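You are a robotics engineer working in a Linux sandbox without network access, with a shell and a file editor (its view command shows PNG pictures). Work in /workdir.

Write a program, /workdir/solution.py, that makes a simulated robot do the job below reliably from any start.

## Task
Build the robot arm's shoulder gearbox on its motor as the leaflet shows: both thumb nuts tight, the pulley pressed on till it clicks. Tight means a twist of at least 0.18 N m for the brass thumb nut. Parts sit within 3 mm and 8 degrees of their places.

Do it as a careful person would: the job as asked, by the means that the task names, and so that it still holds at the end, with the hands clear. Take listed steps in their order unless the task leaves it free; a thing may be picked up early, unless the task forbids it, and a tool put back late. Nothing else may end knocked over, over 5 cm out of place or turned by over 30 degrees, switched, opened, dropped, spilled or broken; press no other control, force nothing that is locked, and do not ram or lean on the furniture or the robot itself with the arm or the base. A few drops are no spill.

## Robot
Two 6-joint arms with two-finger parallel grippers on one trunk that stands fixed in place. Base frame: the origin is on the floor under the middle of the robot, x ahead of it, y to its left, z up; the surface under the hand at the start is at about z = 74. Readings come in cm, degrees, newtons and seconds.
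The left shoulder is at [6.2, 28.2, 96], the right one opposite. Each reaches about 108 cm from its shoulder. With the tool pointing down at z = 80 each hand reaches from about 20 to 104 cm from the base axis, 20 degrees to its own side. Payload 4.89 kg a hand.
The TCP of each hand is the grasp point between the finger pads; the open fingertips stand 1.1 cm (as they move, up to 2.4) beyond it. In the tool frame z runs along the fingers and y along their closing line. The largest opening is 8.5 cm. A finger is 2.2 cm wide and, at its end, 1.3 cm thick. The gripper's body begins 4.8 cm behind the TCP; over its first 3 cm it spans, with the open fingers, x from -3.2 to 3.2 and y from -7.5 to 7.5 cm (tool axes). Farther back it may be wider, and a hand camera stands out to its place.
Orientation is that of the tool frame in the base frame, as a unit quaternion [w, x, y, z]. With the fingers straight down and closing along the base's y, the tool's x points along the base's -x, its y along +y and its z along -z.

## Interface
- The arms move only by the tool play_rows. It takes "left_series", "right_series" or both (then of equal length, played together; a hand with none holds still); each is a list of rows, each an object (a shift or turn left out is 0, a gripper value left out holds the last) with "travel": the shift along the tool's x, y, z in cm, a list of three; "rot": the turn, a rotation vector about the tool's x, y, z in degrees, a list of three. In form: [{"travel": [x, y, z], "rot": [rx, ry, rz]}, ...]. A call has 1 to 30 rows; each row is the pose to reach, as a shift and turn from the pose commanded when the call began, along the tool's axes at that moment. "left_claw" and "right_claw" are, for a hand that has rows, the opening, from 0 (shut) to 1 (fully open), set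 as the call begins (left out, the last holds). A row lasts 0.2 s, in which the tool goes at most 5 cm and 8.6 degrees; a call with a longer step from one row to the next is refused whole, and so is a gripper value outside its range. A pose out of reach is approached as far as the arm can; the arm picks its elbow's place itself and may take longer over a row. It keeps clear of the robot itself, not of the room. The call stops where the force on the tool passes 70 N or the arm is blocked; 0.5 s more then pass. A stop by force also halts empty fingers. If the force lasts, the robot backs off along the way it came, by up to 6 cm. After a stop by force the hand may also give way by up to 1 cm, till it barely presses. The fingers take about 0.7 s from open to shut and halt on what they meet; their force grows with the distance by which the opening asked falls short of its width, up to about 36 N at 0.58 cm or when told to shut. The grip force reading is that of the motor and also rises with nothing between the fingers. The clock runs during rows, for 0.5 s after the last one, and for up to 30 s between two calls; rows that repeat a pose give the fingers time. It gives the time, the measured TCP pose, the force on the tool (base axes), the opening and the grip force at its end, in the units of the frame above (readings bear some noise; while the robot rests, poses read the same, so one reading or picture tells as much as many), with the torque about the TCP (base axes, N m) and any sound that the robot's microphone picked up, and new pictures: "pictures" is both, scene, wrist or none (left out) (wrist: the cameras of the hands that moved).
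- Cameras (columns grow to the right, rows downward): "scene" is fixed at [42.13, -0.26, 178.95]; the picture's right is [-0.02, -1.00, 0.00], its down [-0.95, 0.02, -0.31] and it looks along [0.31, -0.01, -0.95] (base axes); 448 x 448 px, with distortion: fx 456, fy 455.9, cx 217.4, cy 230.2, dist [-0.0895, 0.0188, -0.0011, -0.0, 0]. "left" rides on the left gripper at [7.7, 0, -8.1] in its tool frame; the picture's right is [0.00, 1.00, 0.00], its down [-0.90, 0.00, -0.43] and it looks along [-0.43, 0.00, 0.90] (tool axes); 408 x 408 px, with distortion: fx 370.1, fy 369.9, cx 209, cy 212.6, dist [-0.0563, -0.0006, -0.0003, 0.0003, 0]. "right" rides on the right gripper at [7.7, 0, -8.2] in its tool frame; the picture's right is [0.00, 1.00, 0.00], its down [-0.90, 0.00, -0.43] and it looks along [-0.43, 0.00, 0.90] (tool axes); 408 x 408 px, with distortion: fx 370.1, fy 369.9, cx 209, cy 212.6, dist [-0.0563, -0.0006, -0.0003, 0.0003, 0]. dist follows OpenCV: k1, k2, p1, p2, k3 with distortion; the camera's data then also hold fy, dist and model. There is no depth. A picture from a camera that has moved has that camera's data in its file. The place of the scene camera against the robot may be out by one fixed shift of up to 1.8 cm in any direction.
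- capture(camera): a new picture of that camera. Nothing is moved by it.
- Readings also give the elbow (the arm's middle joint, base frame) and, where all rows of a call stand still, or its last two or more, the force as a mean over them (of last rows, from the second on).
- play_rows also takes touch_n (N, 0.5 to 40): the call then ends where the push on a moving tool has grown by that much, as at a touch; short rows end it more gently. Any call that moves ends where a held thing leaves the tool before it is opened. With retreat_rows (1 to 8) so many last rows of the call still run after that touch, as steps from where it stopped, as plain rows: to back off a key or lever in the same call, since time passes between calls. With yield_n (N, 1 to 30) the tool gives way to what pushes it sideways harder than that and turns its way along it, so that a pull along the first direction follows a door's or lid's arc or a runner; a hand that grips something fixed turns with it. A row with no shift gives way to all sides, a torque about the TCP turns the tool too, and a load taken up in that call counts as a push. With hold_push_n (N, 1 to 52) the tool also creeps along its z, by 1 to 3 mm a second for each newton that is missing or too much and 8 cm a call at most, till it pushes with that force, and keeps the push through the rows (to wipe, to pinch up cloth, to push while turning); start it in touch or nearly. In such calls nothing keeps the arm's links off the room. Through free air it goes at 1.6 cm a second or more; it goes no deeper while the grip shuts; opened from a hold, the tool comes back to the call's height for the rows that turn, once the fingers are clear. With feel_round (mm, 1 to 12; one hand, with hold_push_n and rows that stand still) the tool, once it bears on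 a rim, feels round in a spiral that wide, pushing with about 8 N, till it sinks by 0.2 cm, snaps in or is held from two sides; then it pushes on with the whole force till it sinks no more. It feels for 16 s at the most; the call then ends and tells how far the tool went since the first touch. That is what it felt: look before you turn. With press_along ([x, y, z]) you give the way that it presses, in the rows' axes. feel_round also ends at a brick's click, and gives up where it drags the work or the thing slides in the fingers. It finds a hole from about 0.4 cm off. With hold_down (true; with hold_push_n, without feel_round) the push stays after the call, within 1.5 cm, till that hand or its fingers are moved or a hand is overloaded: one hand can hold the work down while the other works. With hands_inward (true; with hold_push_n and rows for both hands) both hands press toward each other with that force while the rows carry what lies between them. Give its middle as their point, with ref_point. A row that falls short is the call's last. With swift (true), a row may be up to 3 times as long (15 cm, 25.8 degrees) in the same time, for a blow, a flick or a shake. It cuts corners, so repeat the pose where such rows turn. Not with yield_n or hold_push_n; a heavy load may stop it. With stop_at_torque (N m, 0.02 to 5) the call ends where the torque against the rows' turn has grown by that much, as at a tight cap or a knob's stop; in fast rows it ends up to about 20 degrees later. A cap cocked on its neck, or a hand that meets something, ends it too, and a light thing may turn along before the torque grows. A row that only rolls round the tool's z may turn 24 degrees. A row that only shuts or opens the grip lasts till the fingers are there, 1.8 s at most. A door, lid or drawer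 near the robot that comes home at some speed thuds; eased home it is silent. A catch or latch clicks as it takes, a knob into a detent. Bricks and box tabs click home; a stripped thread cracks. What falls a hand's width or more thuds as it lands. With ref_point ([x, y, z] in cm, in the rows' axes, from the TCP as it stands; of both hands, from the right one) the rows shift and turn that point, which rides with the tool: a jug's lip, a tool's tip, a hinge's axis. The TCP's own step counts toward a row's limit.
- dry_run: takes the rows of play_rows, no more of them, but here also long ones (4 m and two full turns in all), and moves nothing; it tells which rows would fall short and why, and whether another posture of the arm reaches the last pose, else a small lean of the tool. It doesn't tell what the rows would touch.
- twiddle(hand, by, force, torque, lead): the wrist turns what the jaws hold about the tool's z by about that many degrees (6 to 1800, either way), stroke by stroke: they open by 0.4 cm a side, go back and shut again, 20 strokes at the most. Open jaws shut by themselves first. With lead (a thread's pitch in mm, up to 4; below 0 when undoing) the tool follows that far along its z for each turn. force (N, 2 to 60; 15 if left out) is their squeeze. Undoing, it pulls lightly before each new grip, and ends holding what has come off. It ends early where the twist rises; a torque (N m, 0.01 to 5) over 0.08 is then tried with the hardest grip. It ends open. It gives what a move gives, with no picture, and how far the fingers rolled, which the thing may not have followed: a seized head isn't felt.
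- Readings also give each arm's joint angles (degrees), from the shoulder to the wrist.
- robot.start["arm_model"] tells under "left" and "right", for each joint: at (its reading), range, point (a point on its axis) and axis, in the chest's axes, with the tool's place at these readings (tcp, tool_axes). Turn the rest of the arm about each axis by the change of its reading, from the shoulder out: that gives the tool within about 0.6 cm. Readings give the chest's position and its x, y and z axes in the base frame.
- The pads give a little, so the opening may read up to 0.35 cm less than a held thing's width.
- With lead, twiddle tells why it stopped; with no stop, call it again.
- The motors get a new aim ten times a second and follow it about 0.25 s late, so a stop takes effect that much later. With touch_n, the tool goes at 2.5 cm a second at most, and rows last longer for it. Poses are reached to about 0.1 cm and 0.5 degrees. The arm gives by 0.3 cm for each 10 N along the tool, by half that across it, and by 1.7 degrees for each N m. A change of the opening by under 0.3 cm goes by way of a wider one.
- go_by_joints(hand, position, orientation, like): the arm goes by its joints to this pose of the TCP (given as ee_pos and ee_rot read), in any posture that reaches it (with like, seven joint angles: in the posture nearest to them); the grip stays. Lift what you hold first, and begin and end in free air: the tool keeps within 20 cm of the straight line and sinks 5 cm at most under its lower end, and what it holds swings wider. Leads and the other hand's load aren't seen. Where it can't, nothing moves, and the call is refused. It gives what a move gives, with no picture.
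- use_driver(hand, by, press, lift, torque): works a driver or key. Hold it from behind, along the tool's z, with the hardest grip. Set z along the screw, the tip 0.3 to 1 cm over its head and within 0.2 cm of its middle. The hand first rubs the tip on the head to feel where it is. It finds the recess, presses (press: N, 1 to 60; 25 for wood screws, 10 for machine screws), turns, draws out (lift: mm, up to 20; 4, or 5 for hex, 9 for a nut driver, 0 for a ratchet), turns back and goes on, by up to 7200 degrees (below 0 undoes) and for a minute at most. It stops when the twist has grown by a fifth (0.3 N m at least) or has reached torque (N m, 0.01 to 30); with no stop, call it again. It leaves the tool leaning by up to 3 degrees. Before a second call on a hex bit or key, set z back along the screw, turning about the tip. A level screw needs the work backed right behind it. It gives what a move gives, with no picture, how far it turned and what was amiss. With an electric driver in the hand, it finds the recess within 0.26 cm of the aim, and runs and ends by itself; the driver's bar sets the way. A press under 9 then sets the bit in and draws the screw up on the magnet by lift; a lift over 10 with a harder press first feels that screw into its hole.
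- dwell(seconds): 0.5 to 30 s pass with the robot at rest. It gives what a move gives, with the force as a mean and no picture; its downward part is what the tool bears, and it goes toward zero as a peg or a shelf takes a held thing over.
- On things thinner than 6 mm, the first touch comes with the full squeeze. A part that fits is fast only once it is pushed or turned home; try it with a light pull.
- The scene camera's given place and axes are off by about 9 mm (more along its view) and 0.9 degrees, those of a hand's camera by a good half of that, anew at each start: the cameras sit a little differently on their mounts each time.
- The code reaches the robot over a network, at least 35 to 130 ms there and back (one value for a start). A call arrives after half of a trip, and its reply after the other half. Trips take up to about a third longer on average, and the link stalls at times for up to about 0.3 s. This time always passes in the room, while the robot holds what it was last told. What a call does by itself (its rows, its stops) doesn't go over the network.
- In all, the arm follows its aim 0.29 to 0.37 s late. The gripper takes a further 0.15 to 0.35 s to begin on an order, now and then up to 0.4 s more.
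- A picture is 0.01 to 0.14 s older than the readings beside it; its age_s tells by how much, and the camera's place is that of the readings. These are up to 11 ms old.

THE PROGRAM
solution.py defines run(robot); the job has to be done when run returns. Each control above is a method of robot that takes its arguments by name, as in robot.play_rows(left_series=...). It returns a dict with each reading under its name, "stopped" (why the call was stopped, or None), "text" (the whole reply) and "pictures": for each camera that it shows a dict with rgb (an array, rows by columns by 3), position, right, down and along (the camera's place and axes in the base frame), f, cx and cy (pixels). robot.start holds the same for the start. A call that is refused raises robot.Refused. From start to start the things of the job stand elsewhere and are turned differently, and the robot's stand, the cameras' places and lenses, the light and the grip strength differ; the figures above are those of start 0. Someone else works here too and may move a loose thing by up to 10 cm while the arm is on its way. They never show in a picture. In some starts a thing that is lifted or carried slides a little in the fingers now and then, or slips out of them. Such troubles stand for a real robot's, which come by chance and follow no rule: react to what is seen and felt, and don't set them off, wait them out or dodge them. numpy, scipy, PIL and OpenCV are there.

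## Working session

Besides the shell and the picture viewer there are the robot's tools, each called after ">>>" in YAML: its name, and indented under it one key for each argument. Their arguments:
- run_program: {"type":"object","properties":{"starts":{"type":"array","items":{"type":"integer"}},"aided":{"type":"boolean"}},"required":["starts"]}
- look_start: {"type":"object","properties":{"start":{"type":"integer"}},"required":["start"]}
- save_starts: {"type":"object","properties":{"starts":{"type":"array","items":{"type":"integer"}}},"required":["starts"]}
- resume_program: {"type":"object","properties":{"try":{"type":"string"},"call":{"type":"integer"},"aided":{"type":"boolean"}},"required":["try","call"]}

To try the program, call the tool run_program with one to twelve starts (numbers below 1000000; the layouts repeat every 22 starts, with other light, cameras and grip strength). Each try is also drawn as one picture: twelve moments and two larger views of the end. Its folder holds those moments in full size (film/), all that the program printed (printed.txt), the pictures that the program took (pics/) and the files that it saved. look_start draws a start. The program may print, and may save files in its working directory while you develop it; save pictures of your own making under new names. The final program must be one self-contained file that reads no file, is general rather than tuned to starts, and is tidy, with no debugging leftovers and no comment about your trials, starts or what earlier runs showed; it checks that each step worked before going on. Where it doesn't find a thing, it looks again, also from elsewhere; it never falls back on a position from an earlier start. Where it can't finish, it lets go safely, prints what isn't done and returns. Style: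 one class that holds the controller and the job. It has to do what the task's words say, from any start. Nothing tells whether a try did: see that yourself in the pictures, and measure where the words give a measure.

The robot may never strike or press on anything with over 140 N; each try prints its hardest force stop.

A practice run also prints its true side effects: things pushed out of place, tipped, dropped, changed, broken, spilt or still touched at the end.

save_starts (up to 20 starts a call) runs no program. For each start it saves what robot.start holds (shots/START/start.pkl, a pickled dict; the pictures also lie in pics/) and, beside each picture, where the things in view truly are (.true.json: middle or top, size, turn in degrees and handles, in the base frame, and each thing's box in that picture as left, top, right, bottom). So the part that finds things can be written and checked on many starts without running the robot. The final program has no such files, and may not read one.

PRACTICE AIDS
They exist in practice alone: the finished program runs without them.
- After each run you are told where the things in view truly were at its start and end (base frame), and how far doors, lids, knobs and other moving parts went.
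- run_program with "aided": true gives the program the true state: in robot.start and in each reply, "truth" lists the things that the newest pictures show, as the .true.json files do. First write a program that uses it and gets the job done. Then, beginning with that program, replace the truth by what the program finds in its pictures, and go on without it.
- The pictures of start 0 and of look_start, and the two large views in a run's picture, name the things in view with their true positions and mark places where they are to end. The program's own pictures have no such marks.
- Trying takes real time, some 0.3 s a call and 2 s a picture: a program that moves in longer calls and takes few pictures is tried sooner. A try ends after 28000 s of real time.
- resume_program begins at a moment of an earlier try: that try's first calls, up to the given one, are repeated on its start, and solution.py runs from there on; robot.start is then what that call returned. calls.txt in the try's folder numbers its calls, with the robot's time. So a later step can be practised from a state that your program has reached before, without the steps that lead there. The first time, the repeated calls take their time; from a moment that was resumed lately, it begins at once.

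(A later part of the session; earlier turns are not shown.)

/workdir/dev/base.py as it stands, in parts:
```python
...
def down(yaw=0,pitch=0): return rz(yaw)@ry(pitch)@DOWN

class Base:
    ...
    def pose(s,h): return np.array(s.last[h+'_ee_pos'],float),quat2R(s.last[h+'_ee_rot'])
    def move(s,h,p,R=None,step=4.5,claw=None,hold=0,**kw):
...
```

```bash
cd /workdir; cat runs/006*/out.txt
```

```text
go [0.11 0.1  0.16] [0.11 0.11 0.  ] 1.7 [-0.2, -0.1, 0.6]
dwell [0.12 0.11 0.15] [0. 0. 0.] 2.7 [0.6, 0.3, -0.3]
fix [-0.04 -0.05 -0.02] [0. 0. 0.] 3.6 [-0.5, 0.6, 0.2]
fix [-0.06 -0.05 -0.03] [0. 0. 0.] 4.4 [0.1, -1.0, 0.4]
fix [ 0.03 -0.05 -0.04] [0. 0. 0.] 5.3 [0.1, -0.2, -0.3]
fix [ 0.05  0.06 -0.02] [0. 0. 0.] 6.2 [0.7, -0.8, 0.3]
dwell [ 0.05  0.06 -0.02] [0. 0. 0.] 7.7 [0.3, -0.9, -0.3]
still [ 0.05  0.06 -0.02] [0. 0. 0.] 8.6 [-0.5, 0.0, -0.6]
still [ 0.05  0.06 -0.03] [0. 0. 0.] 9.4 [0.1, -0.7, 0.4]
down [-0.04 -0.05  0.04] [0. 0. 0.] 11.1 [-0.2, -1.2, -0.5]
down [-0.04  0.05 -0.06] [0. 0. 0.] 13.0 [-0.3, -0.7, -0.2]
down [-0.01 -0.05 -0.02] [0. 0. 0.] 14.6 [0.3, 0.3, 1.2]
nudge [-0.03  0.05  0.  ] [0. 0. 0.] 15.5 [-0.2, 0.1, -0.3]
nudge [-0.08  0.05  0.  ] [0. 0. 0.] 16.4 [1.0, 1.1, 0.1]
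nudge [-0.05  0.06 -0.03] [0. 0. 0.] 17.2 [-0.2, 0.3, 0.0]
pure [ 0.17 -0.11  0.06] [0. 0. 0.] 18.9 [1.0, -0.9, 0.6]
pure [ 0.06 -0.02 -0.06] [0. 0. 0.] 20.6 [0.4, -0.3, -0.5]
go [ 0.02 -0.04  0.18] [-0.2   0.16  0.05] 22.6 [0.1, 1.1, 0.0]
dwell [ 0.02 -0.05  0.18] [-0.05  0.1   0.05] 23.6 [-1.0, 0.2, 0.2]
fix [ 0.01  0.06 -0.03] [-0.1  -0.05  0.05] 24.5 [0.9, -0.4, -0.6]
fix [ 0.01  0.06 -0.03] [-0.05  0.1   0.05] 25.4 [-0.4, -0.1, -0.8]
fix [ 0.01  0.06 -0.03] [-0.05  0.1   0.05] 26.2 [0.5, 0.6, 0.0]
fix [-0.02 -0.06 -0.03] [ 0.35 -0.47  0.05] 27.1 [0.4, 0.3, -0.2]
dwell [ 0.   -0.07 -0.01] [ 0.35 -0.47  0.05] 28.6 [-0.6, -0.7, -0.7]
still [ 0.   -0.07  0.  ] [ 0.35 -0.47  0.05] 29.5 [0.2, 0.4, 0.2]
still [ 0.   -0.07  0.  ] [ 0.35 -0.47  0.05] 30.4 [-0.1, -1.1, 0.3]
down [ 0.05 -0.06  0.04] [-0.05  0.1  -0.46] 32.2 [-1.0, 0.2, 0.4]
down [-0.07  0.05 -0.02] [-0.05  0.1  -0.05] 34.1 [-0.8, 0.4, 0.4]
down [ 0.09  0.07 -0.04] [-0.05  0.1  -0.05] 35.8 [0.3, 0.6, -0.3]
nudge [-0.06 -0.16 -0.06] [-0.05  0.1  -0.05] 36.6 [0.1, -0.7, -0.1]
nudge [ 0.01  0.03 -0.06] [-0.05  0.1  -0.05] 37.5 [-0.4, -0.2, -0.9]
nudge [0.04 0.   0.07] [-0.06 -0.41  0.46] 38.4 [0.2, 0.0, -0.3]
pure [-0.06  0.01  0.1 ] [-0.06 -0.41  0.46] 40.0 [0.3, -0.6, 0.7]
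pure [0.04 0.01 0.07] [-0.06 -0.41  0.46] 41.7 [-0.3, 0.6, -0.1]
go [-0.11 -0.06  0.07] [0.03 0.11 0.09] 44.6 [0.5, -0.3, -0.4]
dwell [-0.11 -0.06  0.07] [0.14 0.08 0.2 ] 45.6 [0.1, 0.5, -0.1]
fix [0.1  0.04 0.03] [ 0.11 -0.03 -0.38] 46.5 [-0.2, 0.0, 0.6]
fix [-0.04 -0.04 -0.07] [0.14 0.08 0.2 ] 47.3 [0.0, 0.1, 0.2]
fix [-0.02 -0.03  0.04] [ 0.11 -0.03  0.09] 48.2 [-0.4, -0.5, 1.0]
fix [-0.03 -0.02  0.02] [-0.36 -0.02 -0.38] 49.1 [0.0, 0.1, 0.2]
dwell [-0.02 -0.02  0.03] [-0.36 -0.02 -0.27] 50.6 [-0.8, -0.2, -1.3]
still [-0.02 -0.02  0.03] [-0.36 -0.02 -0.27] 51.5 [-0.5, -0.7, 1.1]
still [-0.02 -0.02  0.03] [-0.36 -0.02 -0.27] 52.3 [0.0, -0.9, -0.2]
down [ 0.01  0.07 -0.01] [0.25 0.05 0.2 ] 54.2 [0.2, 0.6, 0.9]
down [0.01 0.   0.03] [-0.33  0.09  0.2 ] 55.9 [-0.5, 0.3, -0.5]
down [-0.16 -0.1  -0.03] [ 0.22 -0.06 -0.27] 57.7 [-0.1, -0.5, 0.1]
nudge [ 0.01  0.02 -0.01] [-0.36 -0.02  0.2 ] 58.6 [-0.5, -0.5, -0.7]
nudge [ 0.04  0.   -0.03] [ 0.22 -0.06 -0.27] 59.5 [0.7, 0.6, 0.5]
nudge [ 0.11  0.01 -0.02] [ 0.22 -0.06  0.2 ] 60.3 [0.6, -0.2, 0.1]
pure [ 0.08  0.03 -0.05] [ 0.22 -0.06  0.2 ] 62.0 [-0.1, -0.2, 0.5]
pure [0.11 0.07 0.08] [ 0.22 -0.06  0.2 ] 63.6 [0.1, 0.8, -0.1]
ip_width: 8.54
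right_grasp_force: 0.0
right_joint angles: [5.6, 70.9, 0.0, 27.3, 98.2, 89.8, 35.4]
right_elbow: [46.07, -37.42, 109.98]
right joints allow a turn about the tool's z of: [140.0, -210.0]
chest position: [-0.01, 0.0, 95.99]
chest axes: [[1.0, 0.0, 0.0], [0.0, 1.0, 0.0], [0.0, 0.0, 1.0]]
```

```bash
cd /workdir; cat dev/base.py > solution.py; cat >> solution.py <<'E'

def run(robot):
    b=Base(robot); h='right'; out=open('out.txt','w')
    np.set_printoptions(precision=2,suppress=True,linewidth=250)
    b.move(h,[80,-30,86],down(30))
    def step(d=(0,0,0),w=(0,0,0),n=1,**kw):
        b.last=robot.play_rows(right_series=[{'travel':[x*(k+1)/n for x in d],'rot':[x*(k+1)/n for x in w]} for k in range(n)],**kw)
    for name,kw in [('x',dict(d=[0.03,0,0])),('y',dict(d=[0,0.03,0])),('z',dict(d=[0,0,0.03])),('-z',dict(d=[0,0,-0.03])),('rz',dict(w=[0,0,0.1])),('ry',dict(w=[0,0.1,0])),('Z',dict(d=[0,0,0.4]))]:
        p0,R0=b.pose(h); A=[]
        for k in range(16):
            step(**kw); p,R=b.pose(h); A.append(np.r_[R0.T@(p-p0),Rot.from_matrix(R0.T@R).as_rotvec(degrees=True)])
        print(name,file=out); print(np.array(A).T,file=out)
    p0,R0=b.pose(h); A=[]
    for k in range(16):
        step(d=[0,0,-2 if k%2==0 else 2],n=4); p,R=b.pose(h); A.append(np.r_[R0.T@(p-p0),Rot.from_matrix(R0.T@R).as_rotvec(degrees=True)])
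    print('updown',file=out); print(np.array(A).T,file=out)
E
```

```text
(no output)
```

>>> run_program:
  starts: [0]

```text
start 0: the program ran to its end; ended at 122 s after 129 calls; force stops 0; side effects: none; picture: runs/007_start0/film.png
truly, at the start (base frame, cm): steel bearing middle [95.7, 7.8, 74.6], turned 27.0 degrees; steel bearing middle [71.4, 14.0, 74.6], turned -114.0 degrees; orange lobed disc middle [84.0, -4.2, 74.6], turned 109.0 degrees; steel ring pin middle [72.8, 19.0, 75.7], turned -64.0 degrees; steel ring pin middle [84.5, -14.3, 75.7], turned 155.0 degrees; steel ring pin middle [82.1, 24.3, 75.7], turned 122.0 degrees; steel ring pin middle [89.9, 9.6, 75.7], turned 145.0 degrees; steel ring pin middle [88.6, 23.8, 75.7], turned 51.0 degrees; steel ring pin middle [66.1, -14.5, 75.7], turned -22.0 degrees; steel ring pin middle [65.7, 11.6, 75.7], turned -71.0 degrees; teal output rotor middle [76.8, 45.8, 76.8], turned 6.0 degrees; white gearbox cover middle [97.1, 36.3, 74.8], turned 15.0 degrees; brass thumb nut middle [64.9, -20.8, 74.7], turned 109.0 degrees; brass thumb nut middle [68.7, 6.2, 74.7], turned -94.0 degrees; white timing pulley middle [93.4, -11.1, 74.9], turned -168.0 degrees; shoulder motor middle [81.0, 10.0, 79.3], turned -90.0 degrees
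truly, at the end (base frame, cm): steel bearing middle [95.7, 7.8, 74.6], turned 27.0 degrees; steel bearing middle [71.4, 14.0, 74.6], turned -114.0 degrees; orange lobed disc middle [84.0, -4.2, 74.6], turned 109.0 degrees; steel ring pin middle [72.8, 19.0, 75.7], turned -64.0 degrees; steel ring pin middle [84.5, -14.3, 75.7], turned 155.0 degrees; steel ring pin middle [82.1, 24.3, 75.7], turned 122.0 degrees; steel ring pin middle [89.9, 9.6, 75.7], turned 145.0 degrees; steel ring pin middle [88.6, 23.8, 75.7], turned 51.0 degrees; steel ring pin middle [66.1, -14.5, 75.7], turned -22.0 degrees; steel ring pin middle [65.7, 11.6, 75.7], turned -71.0 degrees; teal output rotor middle [76.8, 45.8, 76.8], turned 6.0 degrees; white gearbox cover middle [97.1, 36.3, 74.8], turned 15.0 degrees; brass thumb nut middle [64.9, -20.8, 74.7], turned 109.0 degrees; brass thumb nut middle [68.7, 6.2, 74.7], turned -94.0 degrees; white timing pulley middle [93.4, -11.1, 74.9], turned -168.0 degrees; shoulder motor middle [81.0, 10.0, 79.3], turned -90.0 degrees
```

```bash
cd /workdir; cat runs/007*/out.txt | sed 's/  */ /g'
```

```text
x
[[ 0.12 0.19 0.19 0.29 0.29 0.36 0.42 0.4 0.41 0.41 0.48 0.56 0.61 0.7 0.68 0.62]
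 [-0.03 -0.12 -0.13 -0.08 -0.08 -0.01 -0.11 -0.12 -0.12 -0.11 0.02 0.1 0.03 0.07 -0.1 -0.01]
 [ 0.05 0.03 0.02 0.14 0.14 0.24 0.23 0.11 0.11 0.11 0.15 0.13 0.13 0.23 0.12 0.15]
 [ 0.03 0.03 0.03 0.03 0.03 0. 0.03 0.03 0.03 0.03 0. 0. 0. 0. 0.03 0. ]
 [-0.11 -0.11 -0.11 -0.11 -0.11 0. -0.11 -0.11 -0.11 -0.11 0. 0. 0. 0. -0.11 0. ]
 [ 0. 0. 0. 0. 0. 0. 0. 0. 0. 0. 0. 0. 0. 0. 0. 0. ]]
y
[[-0. -0.05 -0.04 -0.05 -0.05 -0.01 0.03 -0.01 0.08 0.08 -0.01 -0.01 -0.01 0.07 0.04 0.04]
 [ 0.01 0.11 0.11 0.11 0.11 0.26 0.18 0.26 0.29 0.29 0.26 0.26 0.26 0.3 0.39 0.39]
 [-0. -0.02 0.09 0.09 0.09 0.09 0.1 0.1 0.09 0.08 0.1 0.1 0.1 0.09 0.1 0.1 ]
 [ 0. 0. 0. 0. 0. 0. 0. 0. 0.03 0. 0. 0. 0. 0.03 0. 0. ]
 [ 0. 0. 0. 0. 0. 0. 0. 0. -0.11 0. 0. 0. 0. -0.11 0. 0. ]
 [ 0. 0. 0. 0. 0. 0. 0. 0. 0. 0. 0. 0. 0. 0. 0. 0. ]]
z
[[ 0. 0. 0. -0.01 -0.01 -0.05 -0.02 -0.02 -0.02 -0.01 -0.01 -0.01 -0.01 -0.01 -0.03 -0.03]
 [ 0. 0. 0. -0. -0. 0.07 0.01 0.02 0.02 0. 0.01 0. 0. 0. 0.01 0.01]
 [ 0. 0. 0. 0.09 0.09 0.1 0.21 0.19 0.19 0.29 0.29 0.29 0.29 0.29 0.38 0.38]
 [ 0. 0. 0. 0. 0. 0. 0.03 0. 0. 0. 0. 0. 0. 0. 0.03 0. ]
 [ 0. 0. 0. 0. 0. 0. -0.11 0. 0. 0. 0. 0. 0. 0. -0.11 0. ]
 [ 0. 0. 0. 0. 0. 0. 0. 0. 0. 0. 0. 0. 0. 0. 0. 0. ]]
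-z
[[ 0. 0. 0.07 0.07 0.07 0.07 0.01 0.02 0.02 -0.04 -0.05 -0.05 0.03 0.02 0.02 0.02]
 [ 0. 0. 0.06 0.06 0.06 0.06 0.02 0. 0. 0.09 0.09 0.09 -0.02 -0.01 0.01 0.01]
 [ 0. 0. -0.1 -0.1 -0.1 -0.1 -0.09 -0.2 -0.21 -0.3 -0.3 -0.3 -0.39 -0.49 -0.4 -0.4 ]
 [ 0. 0. 0.03 0. 0. 0. 0. 0. 0. 0. 0. 0. 0. 0. 0. 0. ]
 [ 0. 0. -0.11 0. 0. 0. 0. 0. 0. 0. 0. 0. 0. 0. 0. 0. ]
 [ 0. 0. 0. 0. 0. 0. 0. 0. 0. 0. 0. 0. 0. 0. 0. 0. ]]
rz
[[ 0. 0. 0. 0.08 0.08 0.08 0.08 0.07 0.07 0.07 0.07 0.07 0.07 0.04 -0.04 -0.04]
 [ 0. 0. 0. 0.04 0.04 0.04 0.04 0.04 0.04 0.04 0.04 0.04 0.04 0.11 0.08 0.08]
 [ 0. 0. 0. -0.01 0. 0. 0. -0.09 -0.09 -0.09 -0.09 -0.09 -0.09 -0.11 -0.1 -0.1 ]
 [ 0. 0. 0. 0.03 0. -0. -0. -0. -0. -0. -0. -0. -0. -0. -0. -0. ]
 [ 0. 0. 0. -0.11 0. 0. 0. 0. 0. 0. 0. 0. 0. 0. 0. 0. ]
 [ 0. 0. 0. 0. 0. 0.61 0.5 0.5 0.5 0.5 0.97 0.97 0.97 0.97 0.97 1.56]]
ry
[[-0. -0. 0.06 0.05 0.06 0.06 0.06 0.06 0.06 0.03 -0.04 -0.04 -0.04 0.05 0.04 0.02]
 [ 0. 0. -0.08 -0.09 -0.08 -0.08 -0.08 -0.08 -0.11 -0.08 -0.01 -0.02 -0.02 -0.1 -0.09 -0.1 ]
 [ 0.01 0.01 0.01 -0.01 0. 0. 0. 0. -0.02 0.1 0.08 0.08 0.08 0.19 0.09 0.09]
 [ 0. 0. 0. -0.19 -0.19 -0.19 -0.19 -0.19 -0.03 -0.03 -0.03 -0.03 -0.03 -0.03 -0.03 -0.25]
 [ 0. 0. 0. 0.31 0.31 0.31 0.31 0.31 1.06 1.06 1.06 1.06 1.06 1.06 1.06 1.47]
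 [ 0. 0. 0. -0. -0. -0. -0. -0. 0.11 -0. -0. -0. -0. -0. -0. -0. ]]
Z
[[ 0.02 -0. 0.01 -0.02 -0.01 0.05 0.1 0.14 0.09 0.07 0.07 0.14 0.03 0.13 0.02 0.01]
 [-0.01 -0.02 0.1 -0.03 -0.05 0.02 -0.11 -0.08 0.01 0. 0.01 0.05 -0.02 0.07 -0.01 -0.01]
 [ 0.33 0.74 1.12 1.53 2.01 2.33 2.75 3.12 3.55 3.86 4.36 4.66 5.06 5.5 5.99 6.41]
 [ 0. 0. 0. 0. 0. 0. 0. 0. 0. 0. 0. 0. 0. 0. 0. 0. ]
 [ 0. 0. 0. 0. 0. 0. 0. 0. 0. 0. 0. 0. 0. 0. 0. 0. ]
 [ 0. 0. 0. 0. 0. 0. 0. 0. 0. 0. 0. 0. 0. 0. 0. 0. ]]
updown
[[ 0.11 0.08 -0.01 0. -0.05 -0.02 -0. -0.02 0.02 0.02 -0.04 -0.09 0.01 0.08 0.12 0.01]
 [ 0.02 0.04 0.07 -0.04 -0.08 -0.03 0.03 -0.05 0.02 -0.06 -0.01 0.1 0.04 -0.04 -0.05 0.05]
 [-2.07 0. -2.08 -0.19 -2.12 -0.05 -2.06 0.01 -2.02 -0.02 -2.04 0.09 -2. -0.04 -2.06 -0.05]
 [ 0. 0. 0. 0. 0. 0. 0. 0. 0. 0. 0. 0. 0. 0. 0. 0. ]
 [ 0. 0. 0. 0. 0. 0. 0. 0. 0. 0. 0. 0. 0. 0. 0. 0. ]
 [ 0. 0. 0. 0. 0. 0. 0. 0. 0. 0. 0. 0. 0. 0. 0. 0. ]]
```

```bash
cd /workdir; cat > dev/core.py <<'E'
"""Builds the shoulder gearbox on its motor, following the leaflet. Units: cm, degrees, N."""
from types import SimpleNamespace as Record

import cv2
import numpy as np
from scipy import ndimage
from scipy.optimize import least_squares
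from scipy.spatial.transform import Rotation

HANDS = ("left", "right")
UP = np.array([0.0, 0.0, 1.0])
TABLE_Z = 74.0

# The arm: shoulder-to-wrist length in use, the wrist's offsets, and the last joint's range in use.
ARM_LENGTH, WRIST_SIDE, WRIST_STEP, TOOL_LENGTH, ROLL_RANGE = 80.6, 13.4, 10.0, 24.2, 166.0
FULL_OPENING = 8.5
TOOL_DOWN = np.diag([-1.0, 1.0, -1.0])
CAMERA_PLACE = np.array([7.7, 0.0, -8.1])
CAMERA_AXES = Rotation.from_euler("zy", [90.0, -25.52], degrees=True).as_matrix()

# The motor. Heights count from the top of its plate, angles from the direction of its cam.
PLATE_HEIGHT, CAM_OFFSET, RING_RADIUS, HOLE_RADIUS, STUD_RADIUS = 6.4, 0.3, 3.2, 0.63, 5.8
CAM_TIP, STANDOFF_TOP, STUD_TOP = 1.9, 2.4, 4.3


def turn(axis, degrees):
    return Rotation.from_euler(axis, degrees, degrees=True).as_matrix()


def spin(vector):
    """The rotation matrix of a rotation vector in degrees."""
    return Rotation.from_rotvec(vector, degrees=True).as_matrix()


def spin_of(matrix):
    return Rotation.from_matrix(matrix).as_rotvec(degrees=True)


def attitude(yaw, lean=0.0):
    """The tool's axes. A negative lean points the fingers away from the camera's side."""
    return turn("z", yaw) @ turn("y", lean) @ TOOL_DOWN


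def wrap(angle, period=360.0):
    return (angle + period / 2) % period - period / 2


def polar(radius, angle, z=0.0):
    radius, angle, z = np.broadcast_arrays(radius, np.radians(angle), z)
    return np.stack([radius * np.cos(angle), radius * np.sin(angle), z], -1)


def unit(vector):
    return vector / np.linalg.norm(vector, axis=-1, keepdims=True)


def fingertip(opening):
    """How far the fingertips stand beyond the TCP."""
    return float(np.interp(opening, [0.0, 1.7, 3.46, 5.13, 6.82, 8.5], [2.39, 2.42, 2.33, 2.08, 1.68, 1.1]))


def hand_boxes(opening, inner=None):
    """The hand as boxes (low corner, high corner) in the tool frame; y stands for both sides."""
    half, tip = opening / 2, fingertip(opening)
    gap = half if inner is None else inner / 2
    return np.array([
        [[-1.1, gap, tip - 4.0], [1.1, half + 1.35, fingertip(2 * gap)]],
        [[-1.5, gap, tip - 6.5], [1.5, half + 3.1, tip - 4.0]],
        [[-1.7, 5.3, -9.5], [1.7, 7.5, -3.2]],
        [[-2.2, 0.0, -10.0], [2.2, 7.5, -4.8]],
        [[-5.7, 0.0, -13.0], [9.8, 2.0, -8.1]],
        [[-5.0, 0.0, -32.0], [5.0, 5.0, -10.0]],
    ])


def circles(centres, radius, count, outward=True):
    """Points on level circles, and their normals."""
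    normals = polar(1.0, np.arange(count) * 360.0 / count)
    centres = np.reshape(centres, (-1, 1, 3)).astype(float)
    points = (centres + radius * normals).reshape(-1, 3)
    return points, np.tile(normals if outward else -normals, (len(centres), 1))


def project(view, points):
    """Pixels of points of the base frame."""
    local = (np.asarray(points) - view.position) @ view.axes
    depth = np.maximum(local[..., 2], 0.1)
    x, y = np.clip(local[..., 0] / depth, -1.5, 1.5), np.clip(local[..., 1] / depth, -1.5, 1.5)
    k1, k2, p1, p2, k3 = view.dist
    r = x * x + y * y
    gain = 1 + r * (k1 + r * (k2 + r * k3))
    u = x * gain + 2 * p1 * x * y + p2 * (r + 2 * x * x)
    v = y * gain + p1 * (r + 2 * y * y) + 2 * p2 * x * y
    return np.stack([u, v], -1) * view.focal + view.centre


def sample(image, pixels):
    return ndimage.map_coordinates(image, [pixels[..., 1], pixels[..., 0]], order=1, mode="nearest")


def find_edges(view, image, points, normals, reach, ridge=False):
    """Near each model point, the pixel where the image falls most steeply along the normal
    (or peaks, for a ridge). Gives the pixels, the normals in the picture and the contrasts."""
    pixels = project(view, points)
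    tangent = unit(project(view, points + 0.01 * np.cross(UP, normals)) - pixels)
    across = np.stack([tangent[:, 1], -tangent[:, 0]], -1)
    across *= np.sign(((project(view, points + 0.01 * normals) - pixels) * across).sum(1))[:, None]
    steps = np.arange(-reach - 3, reach + 3.01, 0.25)
    profile = sample(image, pixels[:, None] + steps[None, :, None] * across[:, None])
    if ridge:
        response = -64 * ndimage.gaussian_filter1d(profile, 6, axis=1, order=2, mode="nearest")
    else:
        response = -4 * ndimage.gaussian_filter1d(profile, 3, axis=1, order=1, mode="nearest")
    best, each = response[:, 12:-12].argmax(1) + 12, np.arange(len(points))
    before, peak, after = (response[each, best + k] for k in (-1, 0, 1))
    good = (peak >= before) & (peak >= after) & (peak > 0) & (sample(view.clear, pixels) > 0.99)
    shift = steps[best] + good * 0.125 * (before - after) / np.minimum(before - 2 * peak + after, -1e-9)
    return pixels + shift[:, None] * across, across, peak * good


def level_grid(centre, half, cell):
    """A square of points on a level plane, indexed by x and y."""
    ticks = np.arange(-round(half / cell), round(half / cell) + 1) * cell
    x, y = np.meshgrid(ticks, ticks, indexing="ij")
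    return np.asarray(centre) + np.stack([x, y, 0 * x], -1)


class Unfinished(Exception):
    """A step could not be done."""


class GearboxJob:
    """The controller of both arms and the job."""

    def __init__(self, robot):
        self.robot = robot
        self.now = robot.start
        chest = np.array(self.now["chest position"])
        self.shoulder = {h: chest + self.now["arm_model"][h]["point"][0] for h in HANDS}
        self.aim = {h: self.pose(h) for h in HANDS}
        self.mount = {h: np.zeros(6) for h in HANDS}
        self.table_z = TABLE_Z
        self.motor = None

    # ------------------------------------------------------------------ arms

    def pose(self, hand):
        w, x, y, z = self.now[hand + "_ee_rot"]
        return np.array(self.now[hand + "_ee_pos"]), Rotation.from_quat([x, y, z, w]).as_matrix()

    def opening(self, hand):
        return self.now[hand + "_grip_width"]

    def bearing_of(self, hand, point):
        """The heading of the arm's plane when its wrist is over the point."""
        dx, dy = (point - self.shoulder[hand])[:2]
        side = np.arcsin(WRIST_SIDE / max(np.hypot(dx, dy), 20.0))
        return np.degrees(np.arctan2(dy, dx) + (side if hand == "left" else -side))

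    def arm_state(self, hand, position, axes):
        """The shoulder-to-wrist distance and the wrist's roll at a tool pose."""
        wrist = position - TOOL_LENGTH * axes[:, 2]
        normal = polar(1.0, self.bearing_of(hand, wrist) + 90)
        link = unit(np.cross(axes[:, 2], normal))
        span = wrist - WRIST_STEP * link - self.shoulder[hand]
        stretch = np.linalg.norm(span - (span @ normal) * normal)
        return stretch, np.degrees(np.arctan2(link @ axes[:, 1], -link @ axes[:, 0]))

    def reaches(self, hand, position, axes):
        stretch, roll = self.arm_state(hand, position, axes)
        return stretch <= ARM_LENGTH and abs(roll) <= ROLL_RANGE

    def ease(self, hand, position, axes, pivot):
        """The pose, leant about the pivot just far enough for the arm to reach it."""
        hinge = polar(1.0, self.bearing_of(hand, position) - 90)
        for angle in np.arange(0.0, 50.0, 0.5):
            lean = spin(hinge * angle)
            eased = pivot + lean @ (position - pivot), lean @ axes
            if self.arm_state(hand, *eased)[0] <= ARM_LENGTH:
                break
        return eased

    def play(self, hand, poses, opening=None, **options):
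        """Goes through the poses, a row each. Tells whether it got to the last without a stop."""
        for first in range(0, len(poses), 30):
            origin, frame = self.aim[hand]
            part = poses[first:first + 30]
            options[hand + "_series"] = [
                {"travel": (frame.T @ (p - origin)).tolist(), "rot": spin_of(frame.T @ r).tolist()} for p, r in part]
            if opening is not None:
                options[hand + "_claw"] = float(np.clip(opening / FULL_OPENING, 0.0, 1.0))
            self.now = self.robot.play_rows(**options)
            position, axes = self.pose(hand)
            goal, goal_axes = part[-1]
            if self.now["stopped"] and np.linalg.norm(goal - origin) > 0.05:
                way = unit(goal - origin)
                goal = origin + way * ((position - origin) @ way)
            miss, twist = position - goal, spin_of(axes @ goal_axes.T)
            # The tool jitters about its aim, so the reading corrects the aim only in part.
            trust = 1.0 if np.linalg.norm(miss) > 0.4 or np.linalg.norm(twist) > 2.0 else 0.0 if "touch_n" in options else 0.25
            self.aim[hand] = goal + trust * miss, spin(trust * twist) @ goal_axes
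            if self.now["stopped"]:
                return False
        return True

    def angles(self, hand, position, axes):
        """Yaw, lean and side lean of a pose, the yaw counted the way that the wrist can roll."""
        angles = Rotation.from_matrix(axes @ TOOL_DOWN).as_euler("ZYX", degrees=True)
        heading = self.bearing_of(hand, position)
        angles[0] = heading + wrap(angles[0] - heading)
        return angles

    def line(self, hand, position, axes, step, pivot=0.0):
        """Poses along the straight way from the aim, leant where they are out of reach."""
        origin, frame = self.aim[hand]
        first, last = self.angles(hand, origin, frame), self.angles(hand, position, axes)
        count = max(1, np.ceil(np.linalg.norm(position - origin) / step), np.ceil(np.linalg.norm(last - first) / 7.5))
        while True:
            poses = [(origin, frame)]
            for share in np.arange(1, count + 1) / count:
                r = Rotation.from_euler("ZYX", first + share * (last - first), degrees=True).as_matrix() @ TOOL_DOWN
                p = origin + share * (position - origin)
                poses.append(self.ease(hand, p, r, p + pivot * r[:, 2]))
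            if all(np.linalg.norm(q - p) < 4.8 and np.linalg.norm(spin_of(r.T @ s)) < 8.3
                   for (p, r), (q, s) in zip(poses, poses[1:])):
                return poses[1:]
            count = np.ceil(count * 1.3)

    def move(self, hand, position, axes=None, step=4.0, **options):
        axes = self.aim[hand][1] if axes is None else axes
        return self.play(hand, self.line(hand, np.asarray(position, float), axes, step), **options)

    def travel(self, hand, position, axes, height, **options):
        """Goes up to the height, across, and down to the pose."""
        origin, frame = self.aim[hand]
        height = max(height, position[2])
        if origin[2] < height - 0.5:
            self.move(hand, np.r_[origin[:2], height], frame)
        self.move(hand, np.r_[position[:2], height], axes, **options)
        if position[2] < height:
            self.move(hand, position, axes)

    def park(self, hand):
        home = self.shoulder[hand] + [48.0, 3.0 if hand == "left" else -3.0, 6.0]
        if np.linalg.norm(self.aim[hand][0] - home) > 2.0:
            self.travel(hand, home, attitude(0.0), self.table_z + 18.0)

    # --------------------------------------------------------------- cameras

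    def look(self, hand):
        """A picture from the hand's camera, with the tool's pose at that moment."""
        self.now = self.robot.play_rows(**{hand + "_series": [{}]}, pictures="wrist")
        picture = self.now["pictures"][hand]
        told = Rotation.from_matrix(np.array([picture[k] for k in ("right", "down", "along")]).T).as_matrix()
        view = Record(hand=hand, rgb=picture["rgb"].astype(np.float32), dist=picture["dist"],
                      focal=np.array([picture["f"], picture["fy"]]), centre=np.array([picture["cx"], picture["cy"]]),
                      tcp=self.pose(hand)[0], tool=told @ CAMERA_AXES.T, opening=self.opening(hand))
        self.place_camera(view, self.mount[hand])
        self.mask_fingers(view)
        return view

    @staticmethod
    def place_camera(view, mount):
        view.position = view.tcp + view.tool @ (CAMERA_PLACE + mount[:3])
        view.axes = view.tool @ CAMERA_AXES @ spin(mount[3:])

    @staticmethod
    def mask_fingers(view):
        """Sets view.clear: 1 where the picture shows neither the fingers nor its own border."""
        view.clear = np.zeros(view.rgb.shape[:2], np.float32)
        view.clear[3:-3, 3:-3] = 1.0
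        for box in hand_boxes(view.opening)[:2]:
            corners = np.array([[x, y, z] for x in box[:, 0] for y in box[:, 1] for z in box[:, 2]])
            for side in (1, -1):
                pixels = project(view, view.tcp + (corners * [1, side, 1]) @ view.tool.T)
                cv2.fillConvexPoly(view.clear, cv2.convexHull(pixels.round().astype(np.int32)), 0.0)
        view.clear = cv2.erode(view.clear, np.ones((5, 5), np.uint8))

    def facing(self, hand, target, distance, yaw, lean):
        """The tool pose in which the camera faces the target."""
        axes = attitude(yaw, lean)
        position = target - axes @ (CAMERA_PLACE + self.mount[hand][:3] + distance * CAMERA_AXES[:, 2])
        return self.ease(hand, position, axes, target)

    # ----------------------------------------------------------------- motor

    def on_motor(self, radius=0.0, angle=0.0, z=0.0):
        return self.motor.place + polar(radius, self.motor.yaw + angle, z)

    def spot_motor(self, view, centre, half):
        """The best match for the motor's plate near the centre: score, place and yaw."""
        cell = 0.12
        grid = level_grid(centre, half + 7.0, cell)
        pixels = project(view, grid)
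        seen = sample(view.clear, pixels) > 0.99
        red, green, blue = (sample(view.rgb[..., k], pixels) + 8.0 for k in range(3))
        level = np.median(view.rgb.mean(2))
        brass = ndimage.uniform_filter(seen * (np.minimum(red, 1.3 * green) > 1.5 * blue) * 1.0, 7)
        dark = seen * (red + green + blue < 3.2 * level) * (abs(np.log(red / blue)) < 0.3) * 1.0
        distance = np.linalg.norm(level_grid([0, 0, 0], 3.6, cell), axis=2)
        band = ((distance > 1.6) & (distance < 3.6)) * 1.0
        score = np.minimum(brass / 0.5, 1.0) * cv2.filter2D(dark, -1, band / band.sum()) ** 2
        score[np.abs(grid - centre).max(2) > half] = 0.0
        return score.max(), grid[np.unravel_index(score.argmax(), score.shape)]

    def match_plate(self, view, place, yaws, half):
        """Slides and turns the ring of holes over the picture. Gives contrast, place and yaw."""
        shade = np.log(cv2.GaussianBlur(view.rgb.mean(2), (0, 0), 1.2) + 8.0)
        cell = 0.08
        grid = level_grid(place, half + 4.4, cell)
        plane = sample(shade, project(view, grid))
        distance = np.linalg.norm(level_grid([0, 0, 0], 0.96, cell), axis=2)
        inside, rim = (distance < 0.52) * 1.0, ((distance > 0.72) & (distance < 0.95)) * 1.0
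        contrast = np.clip(cv2.filter2D(plane, -1, rim / rim.sum() - inside / inside.sum()), -0.25, 0.25)
        middle, count = len(grid) // 2, round(half / cell)
        best = (-np.inf, None, None)
        for yaw in yaws:
            offsets = np.round(polar(RING_RADIUS / cell, yaw + np.arange(7) * 360 / 7)[:, :2]).astype(int) + middle
            score = np.mean([contrast[i - count:i + count + 1, j - count:j + count + 1] for i, j in offsets], 0)
            score = ndimage.gaussian_filter(score, 1.5)
            if score.max() > best[0]:
                i, j = np.unravel_index(score.argmax(), score.shape)
                best = score.max(), grid[middle - count + i, middle - count + j], yaw
        return best

    def find_motor(self):
        """Looks over the table for the motor, then from close by for the way that it is turned."""
        for x, y in ((80, 8), (80, -16), (80, 30), (92, 0), (70, 0)):
            hand = "left" if y >= 0 else "right"
            self.park("right" if hand == "left" else "left")
            centre = np.array([x, y, self.table_z + PLATE_HEIGHT])
            self.travel(hand, *self.facing(hand, centre, 40.0, 0.0, 0.0), self.table_z + 22.0, opening=FULL_OPENING)
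            score, place = self.spot_motor(self.look(hand), centre, 20.0)
            print("spot", score, place)
            if score < 0.4:
                continue
            hand = min(HANDS, key=lambda h: np.linalg.norm(place - self.shoulder[h]))
            self.park("right" if hand == "left" else "left")
            self.travel(hand, *self.facing(hand, place, 24.0, 0.0, 0.0), self.table_z + 20.0, opening=FULL_OPENING)
            view = self.look(hand)
            contrast, place, yaw = self.match_plate(view, place, np.arange(0.0, 360 / 7, 2.0), 2.5)
            print("plate", contrast, place, yaw)
            if contrast < 0.1:
                continue
            yaws = yaw + np.arange(7) * 360 / 7
            red = cv2.GaussianBlur(view.rgb[..., 0], (0, 0), 2.0)
            shine = [np.min([sample(red, project(view, place + polar(r, a, np.linspace(2.4, 4.0, 6)))).mean()
                             for r in (STUD_RADIUS, -STUD_RADIUS)]) for a in yaws]
            print("shine", np.round(shine), yaws.round())
            self.motor = Record(place=place, yaw=wrap(yaws[np.argmax(shine)]))
            return hand
        raise Unfinished("the motor was not found")

    def calibrate(self, first):
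        """Looks at the motor's holes from many sides, then solves for both camera mounts and the motor."""
        views = []
        for hand in sorted(HANDS, key=lambda h: h != first):
            self.park("right" if hand == "left" else "left")
            heading = self.bearing_of(hand, self.motor.place)
            for distance, yaw, lean in ((26, 0, 0), (20, 0, -25), (20, 70, 0), (20, 140, 0), (22, 60, 18),
                                        (17, 0, 10), (20, -70, 0), (20, -140, 0), (22, -60, -18)):
                position, axes = self.facing(hand, self.motor.place, distance, heading + yaw, lean)
                self.travel(hand, position, axes, self.motor.place[2] + 9.0, opening=FULL_OPENING)
                view = self.look(hand)
                contrast, place, yaw = self.match_plate(view, self.motor.place, self.motor.yaw + np.arange(-3, 4), 2.2)
                if contrast > 0.1:
                    view.holes = project(view, place + polar(RING_RADIUS, yaw + np.arange(7) * 360 / 7))
                    views.append(view)
                    self.adjust(views, 0)
            if sum(view.hand == hand for view in views) < 5:
                raise Unfinished(f"the {hand} camera could not be calibrated")
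        for reach in (3.0, 2.0, 1.5):
            self.adjust(views, reach)
        self.table_z = self.motor.place[2] - PLATE_HEIGHT
        for view in views:
            self.mask_fingers(view)
        return views

    def adjust(self, views, reach):
        """One least-squares fit of mounts and motor: to the holes' middles, or with a reach to their rims."""
        def holes(values):
            return values[12:15] + polar(RING_RADIUS, values[15] + np.arange(7) * 360 / 7)

        def misfit(values):
            rims = circles(holes(values), values[16], 24)[0]
            errors = [values[:12] * 0.3, [(values[14] - TABLE_Z - PLATE_HEIGHT) * 20.0, values[16] - HOLE_RADIUS]]
            for view, (pixels, across, contrast) in zip(views, edges):
                self.place_camera(view, values[:6] if view.hand == "left" else values[6:12])
                if reach:
                    errors.append(((project(view, rims) - pixels) * across).sum(1) * (contrast > 1.0))
                else:
                    errors.append((project(view, holes(values)) - view.holes).ravel() * 0.5)
            return np.concatenate(errors)

        values = np.r_[self.mount["left"], self.mount["right"], self.motor.place, self.motor.yaw, HOLE_RADIUS]
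        model = circles(holes(values), HOLE_RADIUS, 24, outward=False)
        edges = [find_edges(view, view.rgb.mean(2), *model, reach) for view in views]
        values = least_squares(misfit, values, loss="soft_l1", f_scale=0.5, x_scale="jac", ftol=1e-5).x
        self.rms = misfit(values).std()
        self.mount = {"left": values[:6], "right": values[6:12]}
        self.motor = Record(place=values[12:15], yaw=values[15])
E
cat > dev/collect.py <<'E'

import pickle, time
def run(robot):
    t0=time.time()
    import builtins
    out=open('out.txt','w')
    globals()['print']=lambda *a: builtins.print(*a,file=out,flush=True)
    np.set_printoptions(precision=3,suppress=True,linewidth=200)
    j=GearboxJob(robot); V=[]; T={}
    look=j.look
    def look2(h):
        v=look(h); V.append(v)
        for t in j.now.get('truth',[]): T[(t['name'],tuple(t['centre']))]=t
        return v
    j.look=look2
    try:
        h=j.find_motor(); views=j.calibrate(h)
        print(len(views),j.motor,j.mount,j.rms,time.time()-t0)
        n=len(V)
        for h,ys in (('right',(-8,-32)),('left',(38,15))):
            j.park('left' if h=='right' else 'right')
            for x,y in ((74,ys[0]),(74,ys[1]),(95,ys[1]),(95,ys[0])):
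                j.travel(h,*j.facing(h,np.array([x,y,74.]),36,0,8),92,opening=8.5); j.look(h)
    finally:
        for v in V: j.place_camera(v,j.mount[v.hand]); j.mask_fingers(v); v.rgb=v.rgb.astype(np.uint8); v.clear=v.clear.astype(np.uint8)
        pickle.dump(dict(V=V,T=list(T.values()),motor=j.motor,mount=j.mount),open('log.pkl','wb'))
        print(time.time()-t0)
E
cat dev/core.py dev/collect.py > solution.py; python -c "
import solution as s; print(s.CAMERA_AXES.T)"
```

```text
[[ 0.00000000e+00  1.00000000e+00  2.77555756e-17]
 [-9.02434953e-01  0.00000000e+00 -4.30826132e-01]
 [-4.30826132e-01 -2.77555756e-17  9.02434953e-01]]
```

>>> run_program:
  starts: [9]
  aided: true

```text
start 9: the program ran to its end; ended at 126 s after 76 calls; force stops 0; side effects: none; picture: runs/008_start9/film.png
truly, at the start (base frame, cm): steel bearing middle [73.8, 34.3, 74.6], turned 73.0 degrees; steel bearing middle [69.2, 26.3, 74.6], turned 97.0 degrees; orange lobed disc middle [91.6, 29.2, 74.6], turned 171.0 degrees; steel ring pin middle [67.0, -1.5, 75.7], turned 62.0 degrees; steel ring pin middle [81.5, -16.9, 75.7], turned 121.0 degrees; steel ring pin middle [87.1, -1.7, 75.7], turned 99.0 degrees; steel ring pin middle [76.6, 2.1, 74.8], turned -94.0 degrees; steel ring pin middle [76.7, 11.9, 75.7], turned 24.0 degrees; steel ring pin middle [73.4, 2.1, 75.7], turned 130.0 degrees; steel ring pin middle [87.4, -11.1, 75.7], turned 95.0 degrees; teal output rotor middle [71.2, 16.5, 76.8], turned 41.0 degrees; white gearbox cover middle [86.7, 44.2, 74.8], turned 49.0 degrees; brass thumb nut middle [98.4, 20.7, 74.7], turned -155.0 degrees; brass thumb nut middle [98.5, 9.4, 74.7], turned -62.0 degrees; white timing pulley middle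 [72.1, -7.1, 74.9], turned -168.0 degrees; shoulder motor middle [86.0, 15.0, 79.3], turned -90.0 degrees
truly, at the end (base frame, cm): steel bearing middle [73.8, 34.3, 74.6], turned 73.0 degrees; steel bearing middle [69.2, 26.3, 74.6], turned 97.0 degrees; orange lobed disc middle [91.6, 29.2, 74.6], turned 171.0 degrees; steel ring pin middle [67.0, -1.5, 75.7], turned 62.0 degrees; steel ring pin middle [81.5, -16.9, 75.7], turned 121.0 degrees; steel ring pin middle [87.1, -1.7, 75.7], turned 99.0 degrees; steel ring pin middle [76.6, 2.1, 74.8], turned -94.0 degrees; steel ring pin middle [76.7, 11.9, 75.7], turned 24.0 degrees; steel ring pin middle [73.4, 2.1, 75.7], turned 130.0 degrees; steel ring pin middle [87.4, -11.1, 75.7], turned 95.0 degrees; teal output rotor middle [71.2, 16.5, 76.8], turned 41.0 degrees; white gearbox cover middle [86.7, 44.2, 74.8], turned 49.0 degrees; brass thumb nut middle [98.4, 20.7, 74.7], turned -155.0 degrees; brass thumb nut middle [98.5, 9.4, 74.7], turned -62.0 degrees; white timing pulley middle [72.1, -7.1, 74.9], turned -168.0 degrees; shoulder motor middle [86.0, 15.0, 79.3], turned -90.0 degrees
```

```bash
cd /workdir; cat runs/008*/out.txt
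```

```text
spot 0.9287500978933354 [85.88 14.   80.4 ]
plate 0.24989107 [86.12 14.96 80.4 ] 14.0
shine [ 59.  56.  77.  61.  66. 136.  66.] [ 14.  65. 117. 168. 220. 271. 323.]
18 namespace(place=array([85.989, 15.007, 80.391]), yaw=np.float64(-90.12938507723737)) {'left': array([ 0.37 , -0.084, -0.523, -0.347,  0.49 ,  0.531]), 'right': array([-0.206, -0.259,  0.211,  0.222,  0.432,  0.101])} 0.33550967647217483 159.15186643600464
214.99606609344482
```

```bash
cd /workdir; cat > dev/collect.py <<'E'

import pickle, time
def run(robot):
    t0=time.time()
    import builtins
    out=open('out.txt','w')
    globals()['print']=lambda *a: builtins.print(*a,file=out,flush=True)
    np.set_printoptions(precision=3,suppress=True,linewidth=200)
    tm={'pic':0,'move':0}
    class P:
        start=robot.start
        def play_rows(s,**k):
            t=time.time(); r=robot.play_rows(**k); tm['pic' if 'pictures' in k else 'move']+=time.time()-t; return r
    j=GearboxJob(P()); V=[]; T={}
    look=j.look
    def look2(h):
        v=look(h); V.append(v)
        return v
    j.look=look2
    try:
        h=j.find_motor(); views=j.calibrate(h)
        print(len(views),j.motor,j.mount,j.rms,time.time()-t0)
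        n=len(V)
        for h,ys in (('right',(-8,-32)),('left',(38,15))):
            j.park('left' if h=='right' else 'right')
            for x,y in ((74,ys[0]),(74,ys[1]),(95,ys[1]),(95,ys[0])):
                j.travel(h,*j.facing(h,np.array([x,y,74.]),36,0,8),92,opening=8.5); j.look(h)
    finally:
        for v in V: j.place_camera(v,j.mount[v.hand]); j.mask_fingers(v); v.rgb=v.rgb.astype(np.uint8); v.clear=v.clear.astype(np.uint8)
        pickle.dump(dict(V=V,T=list(T.values()),motor=j.motor,mount=j.mount),open('log.pkl','wb'))
        print(t0%10000,time.time()-t0,tm,time.process_time())
E
cat dev/core.py dev/collect.py > solution.py
```

```text
(no output)
```

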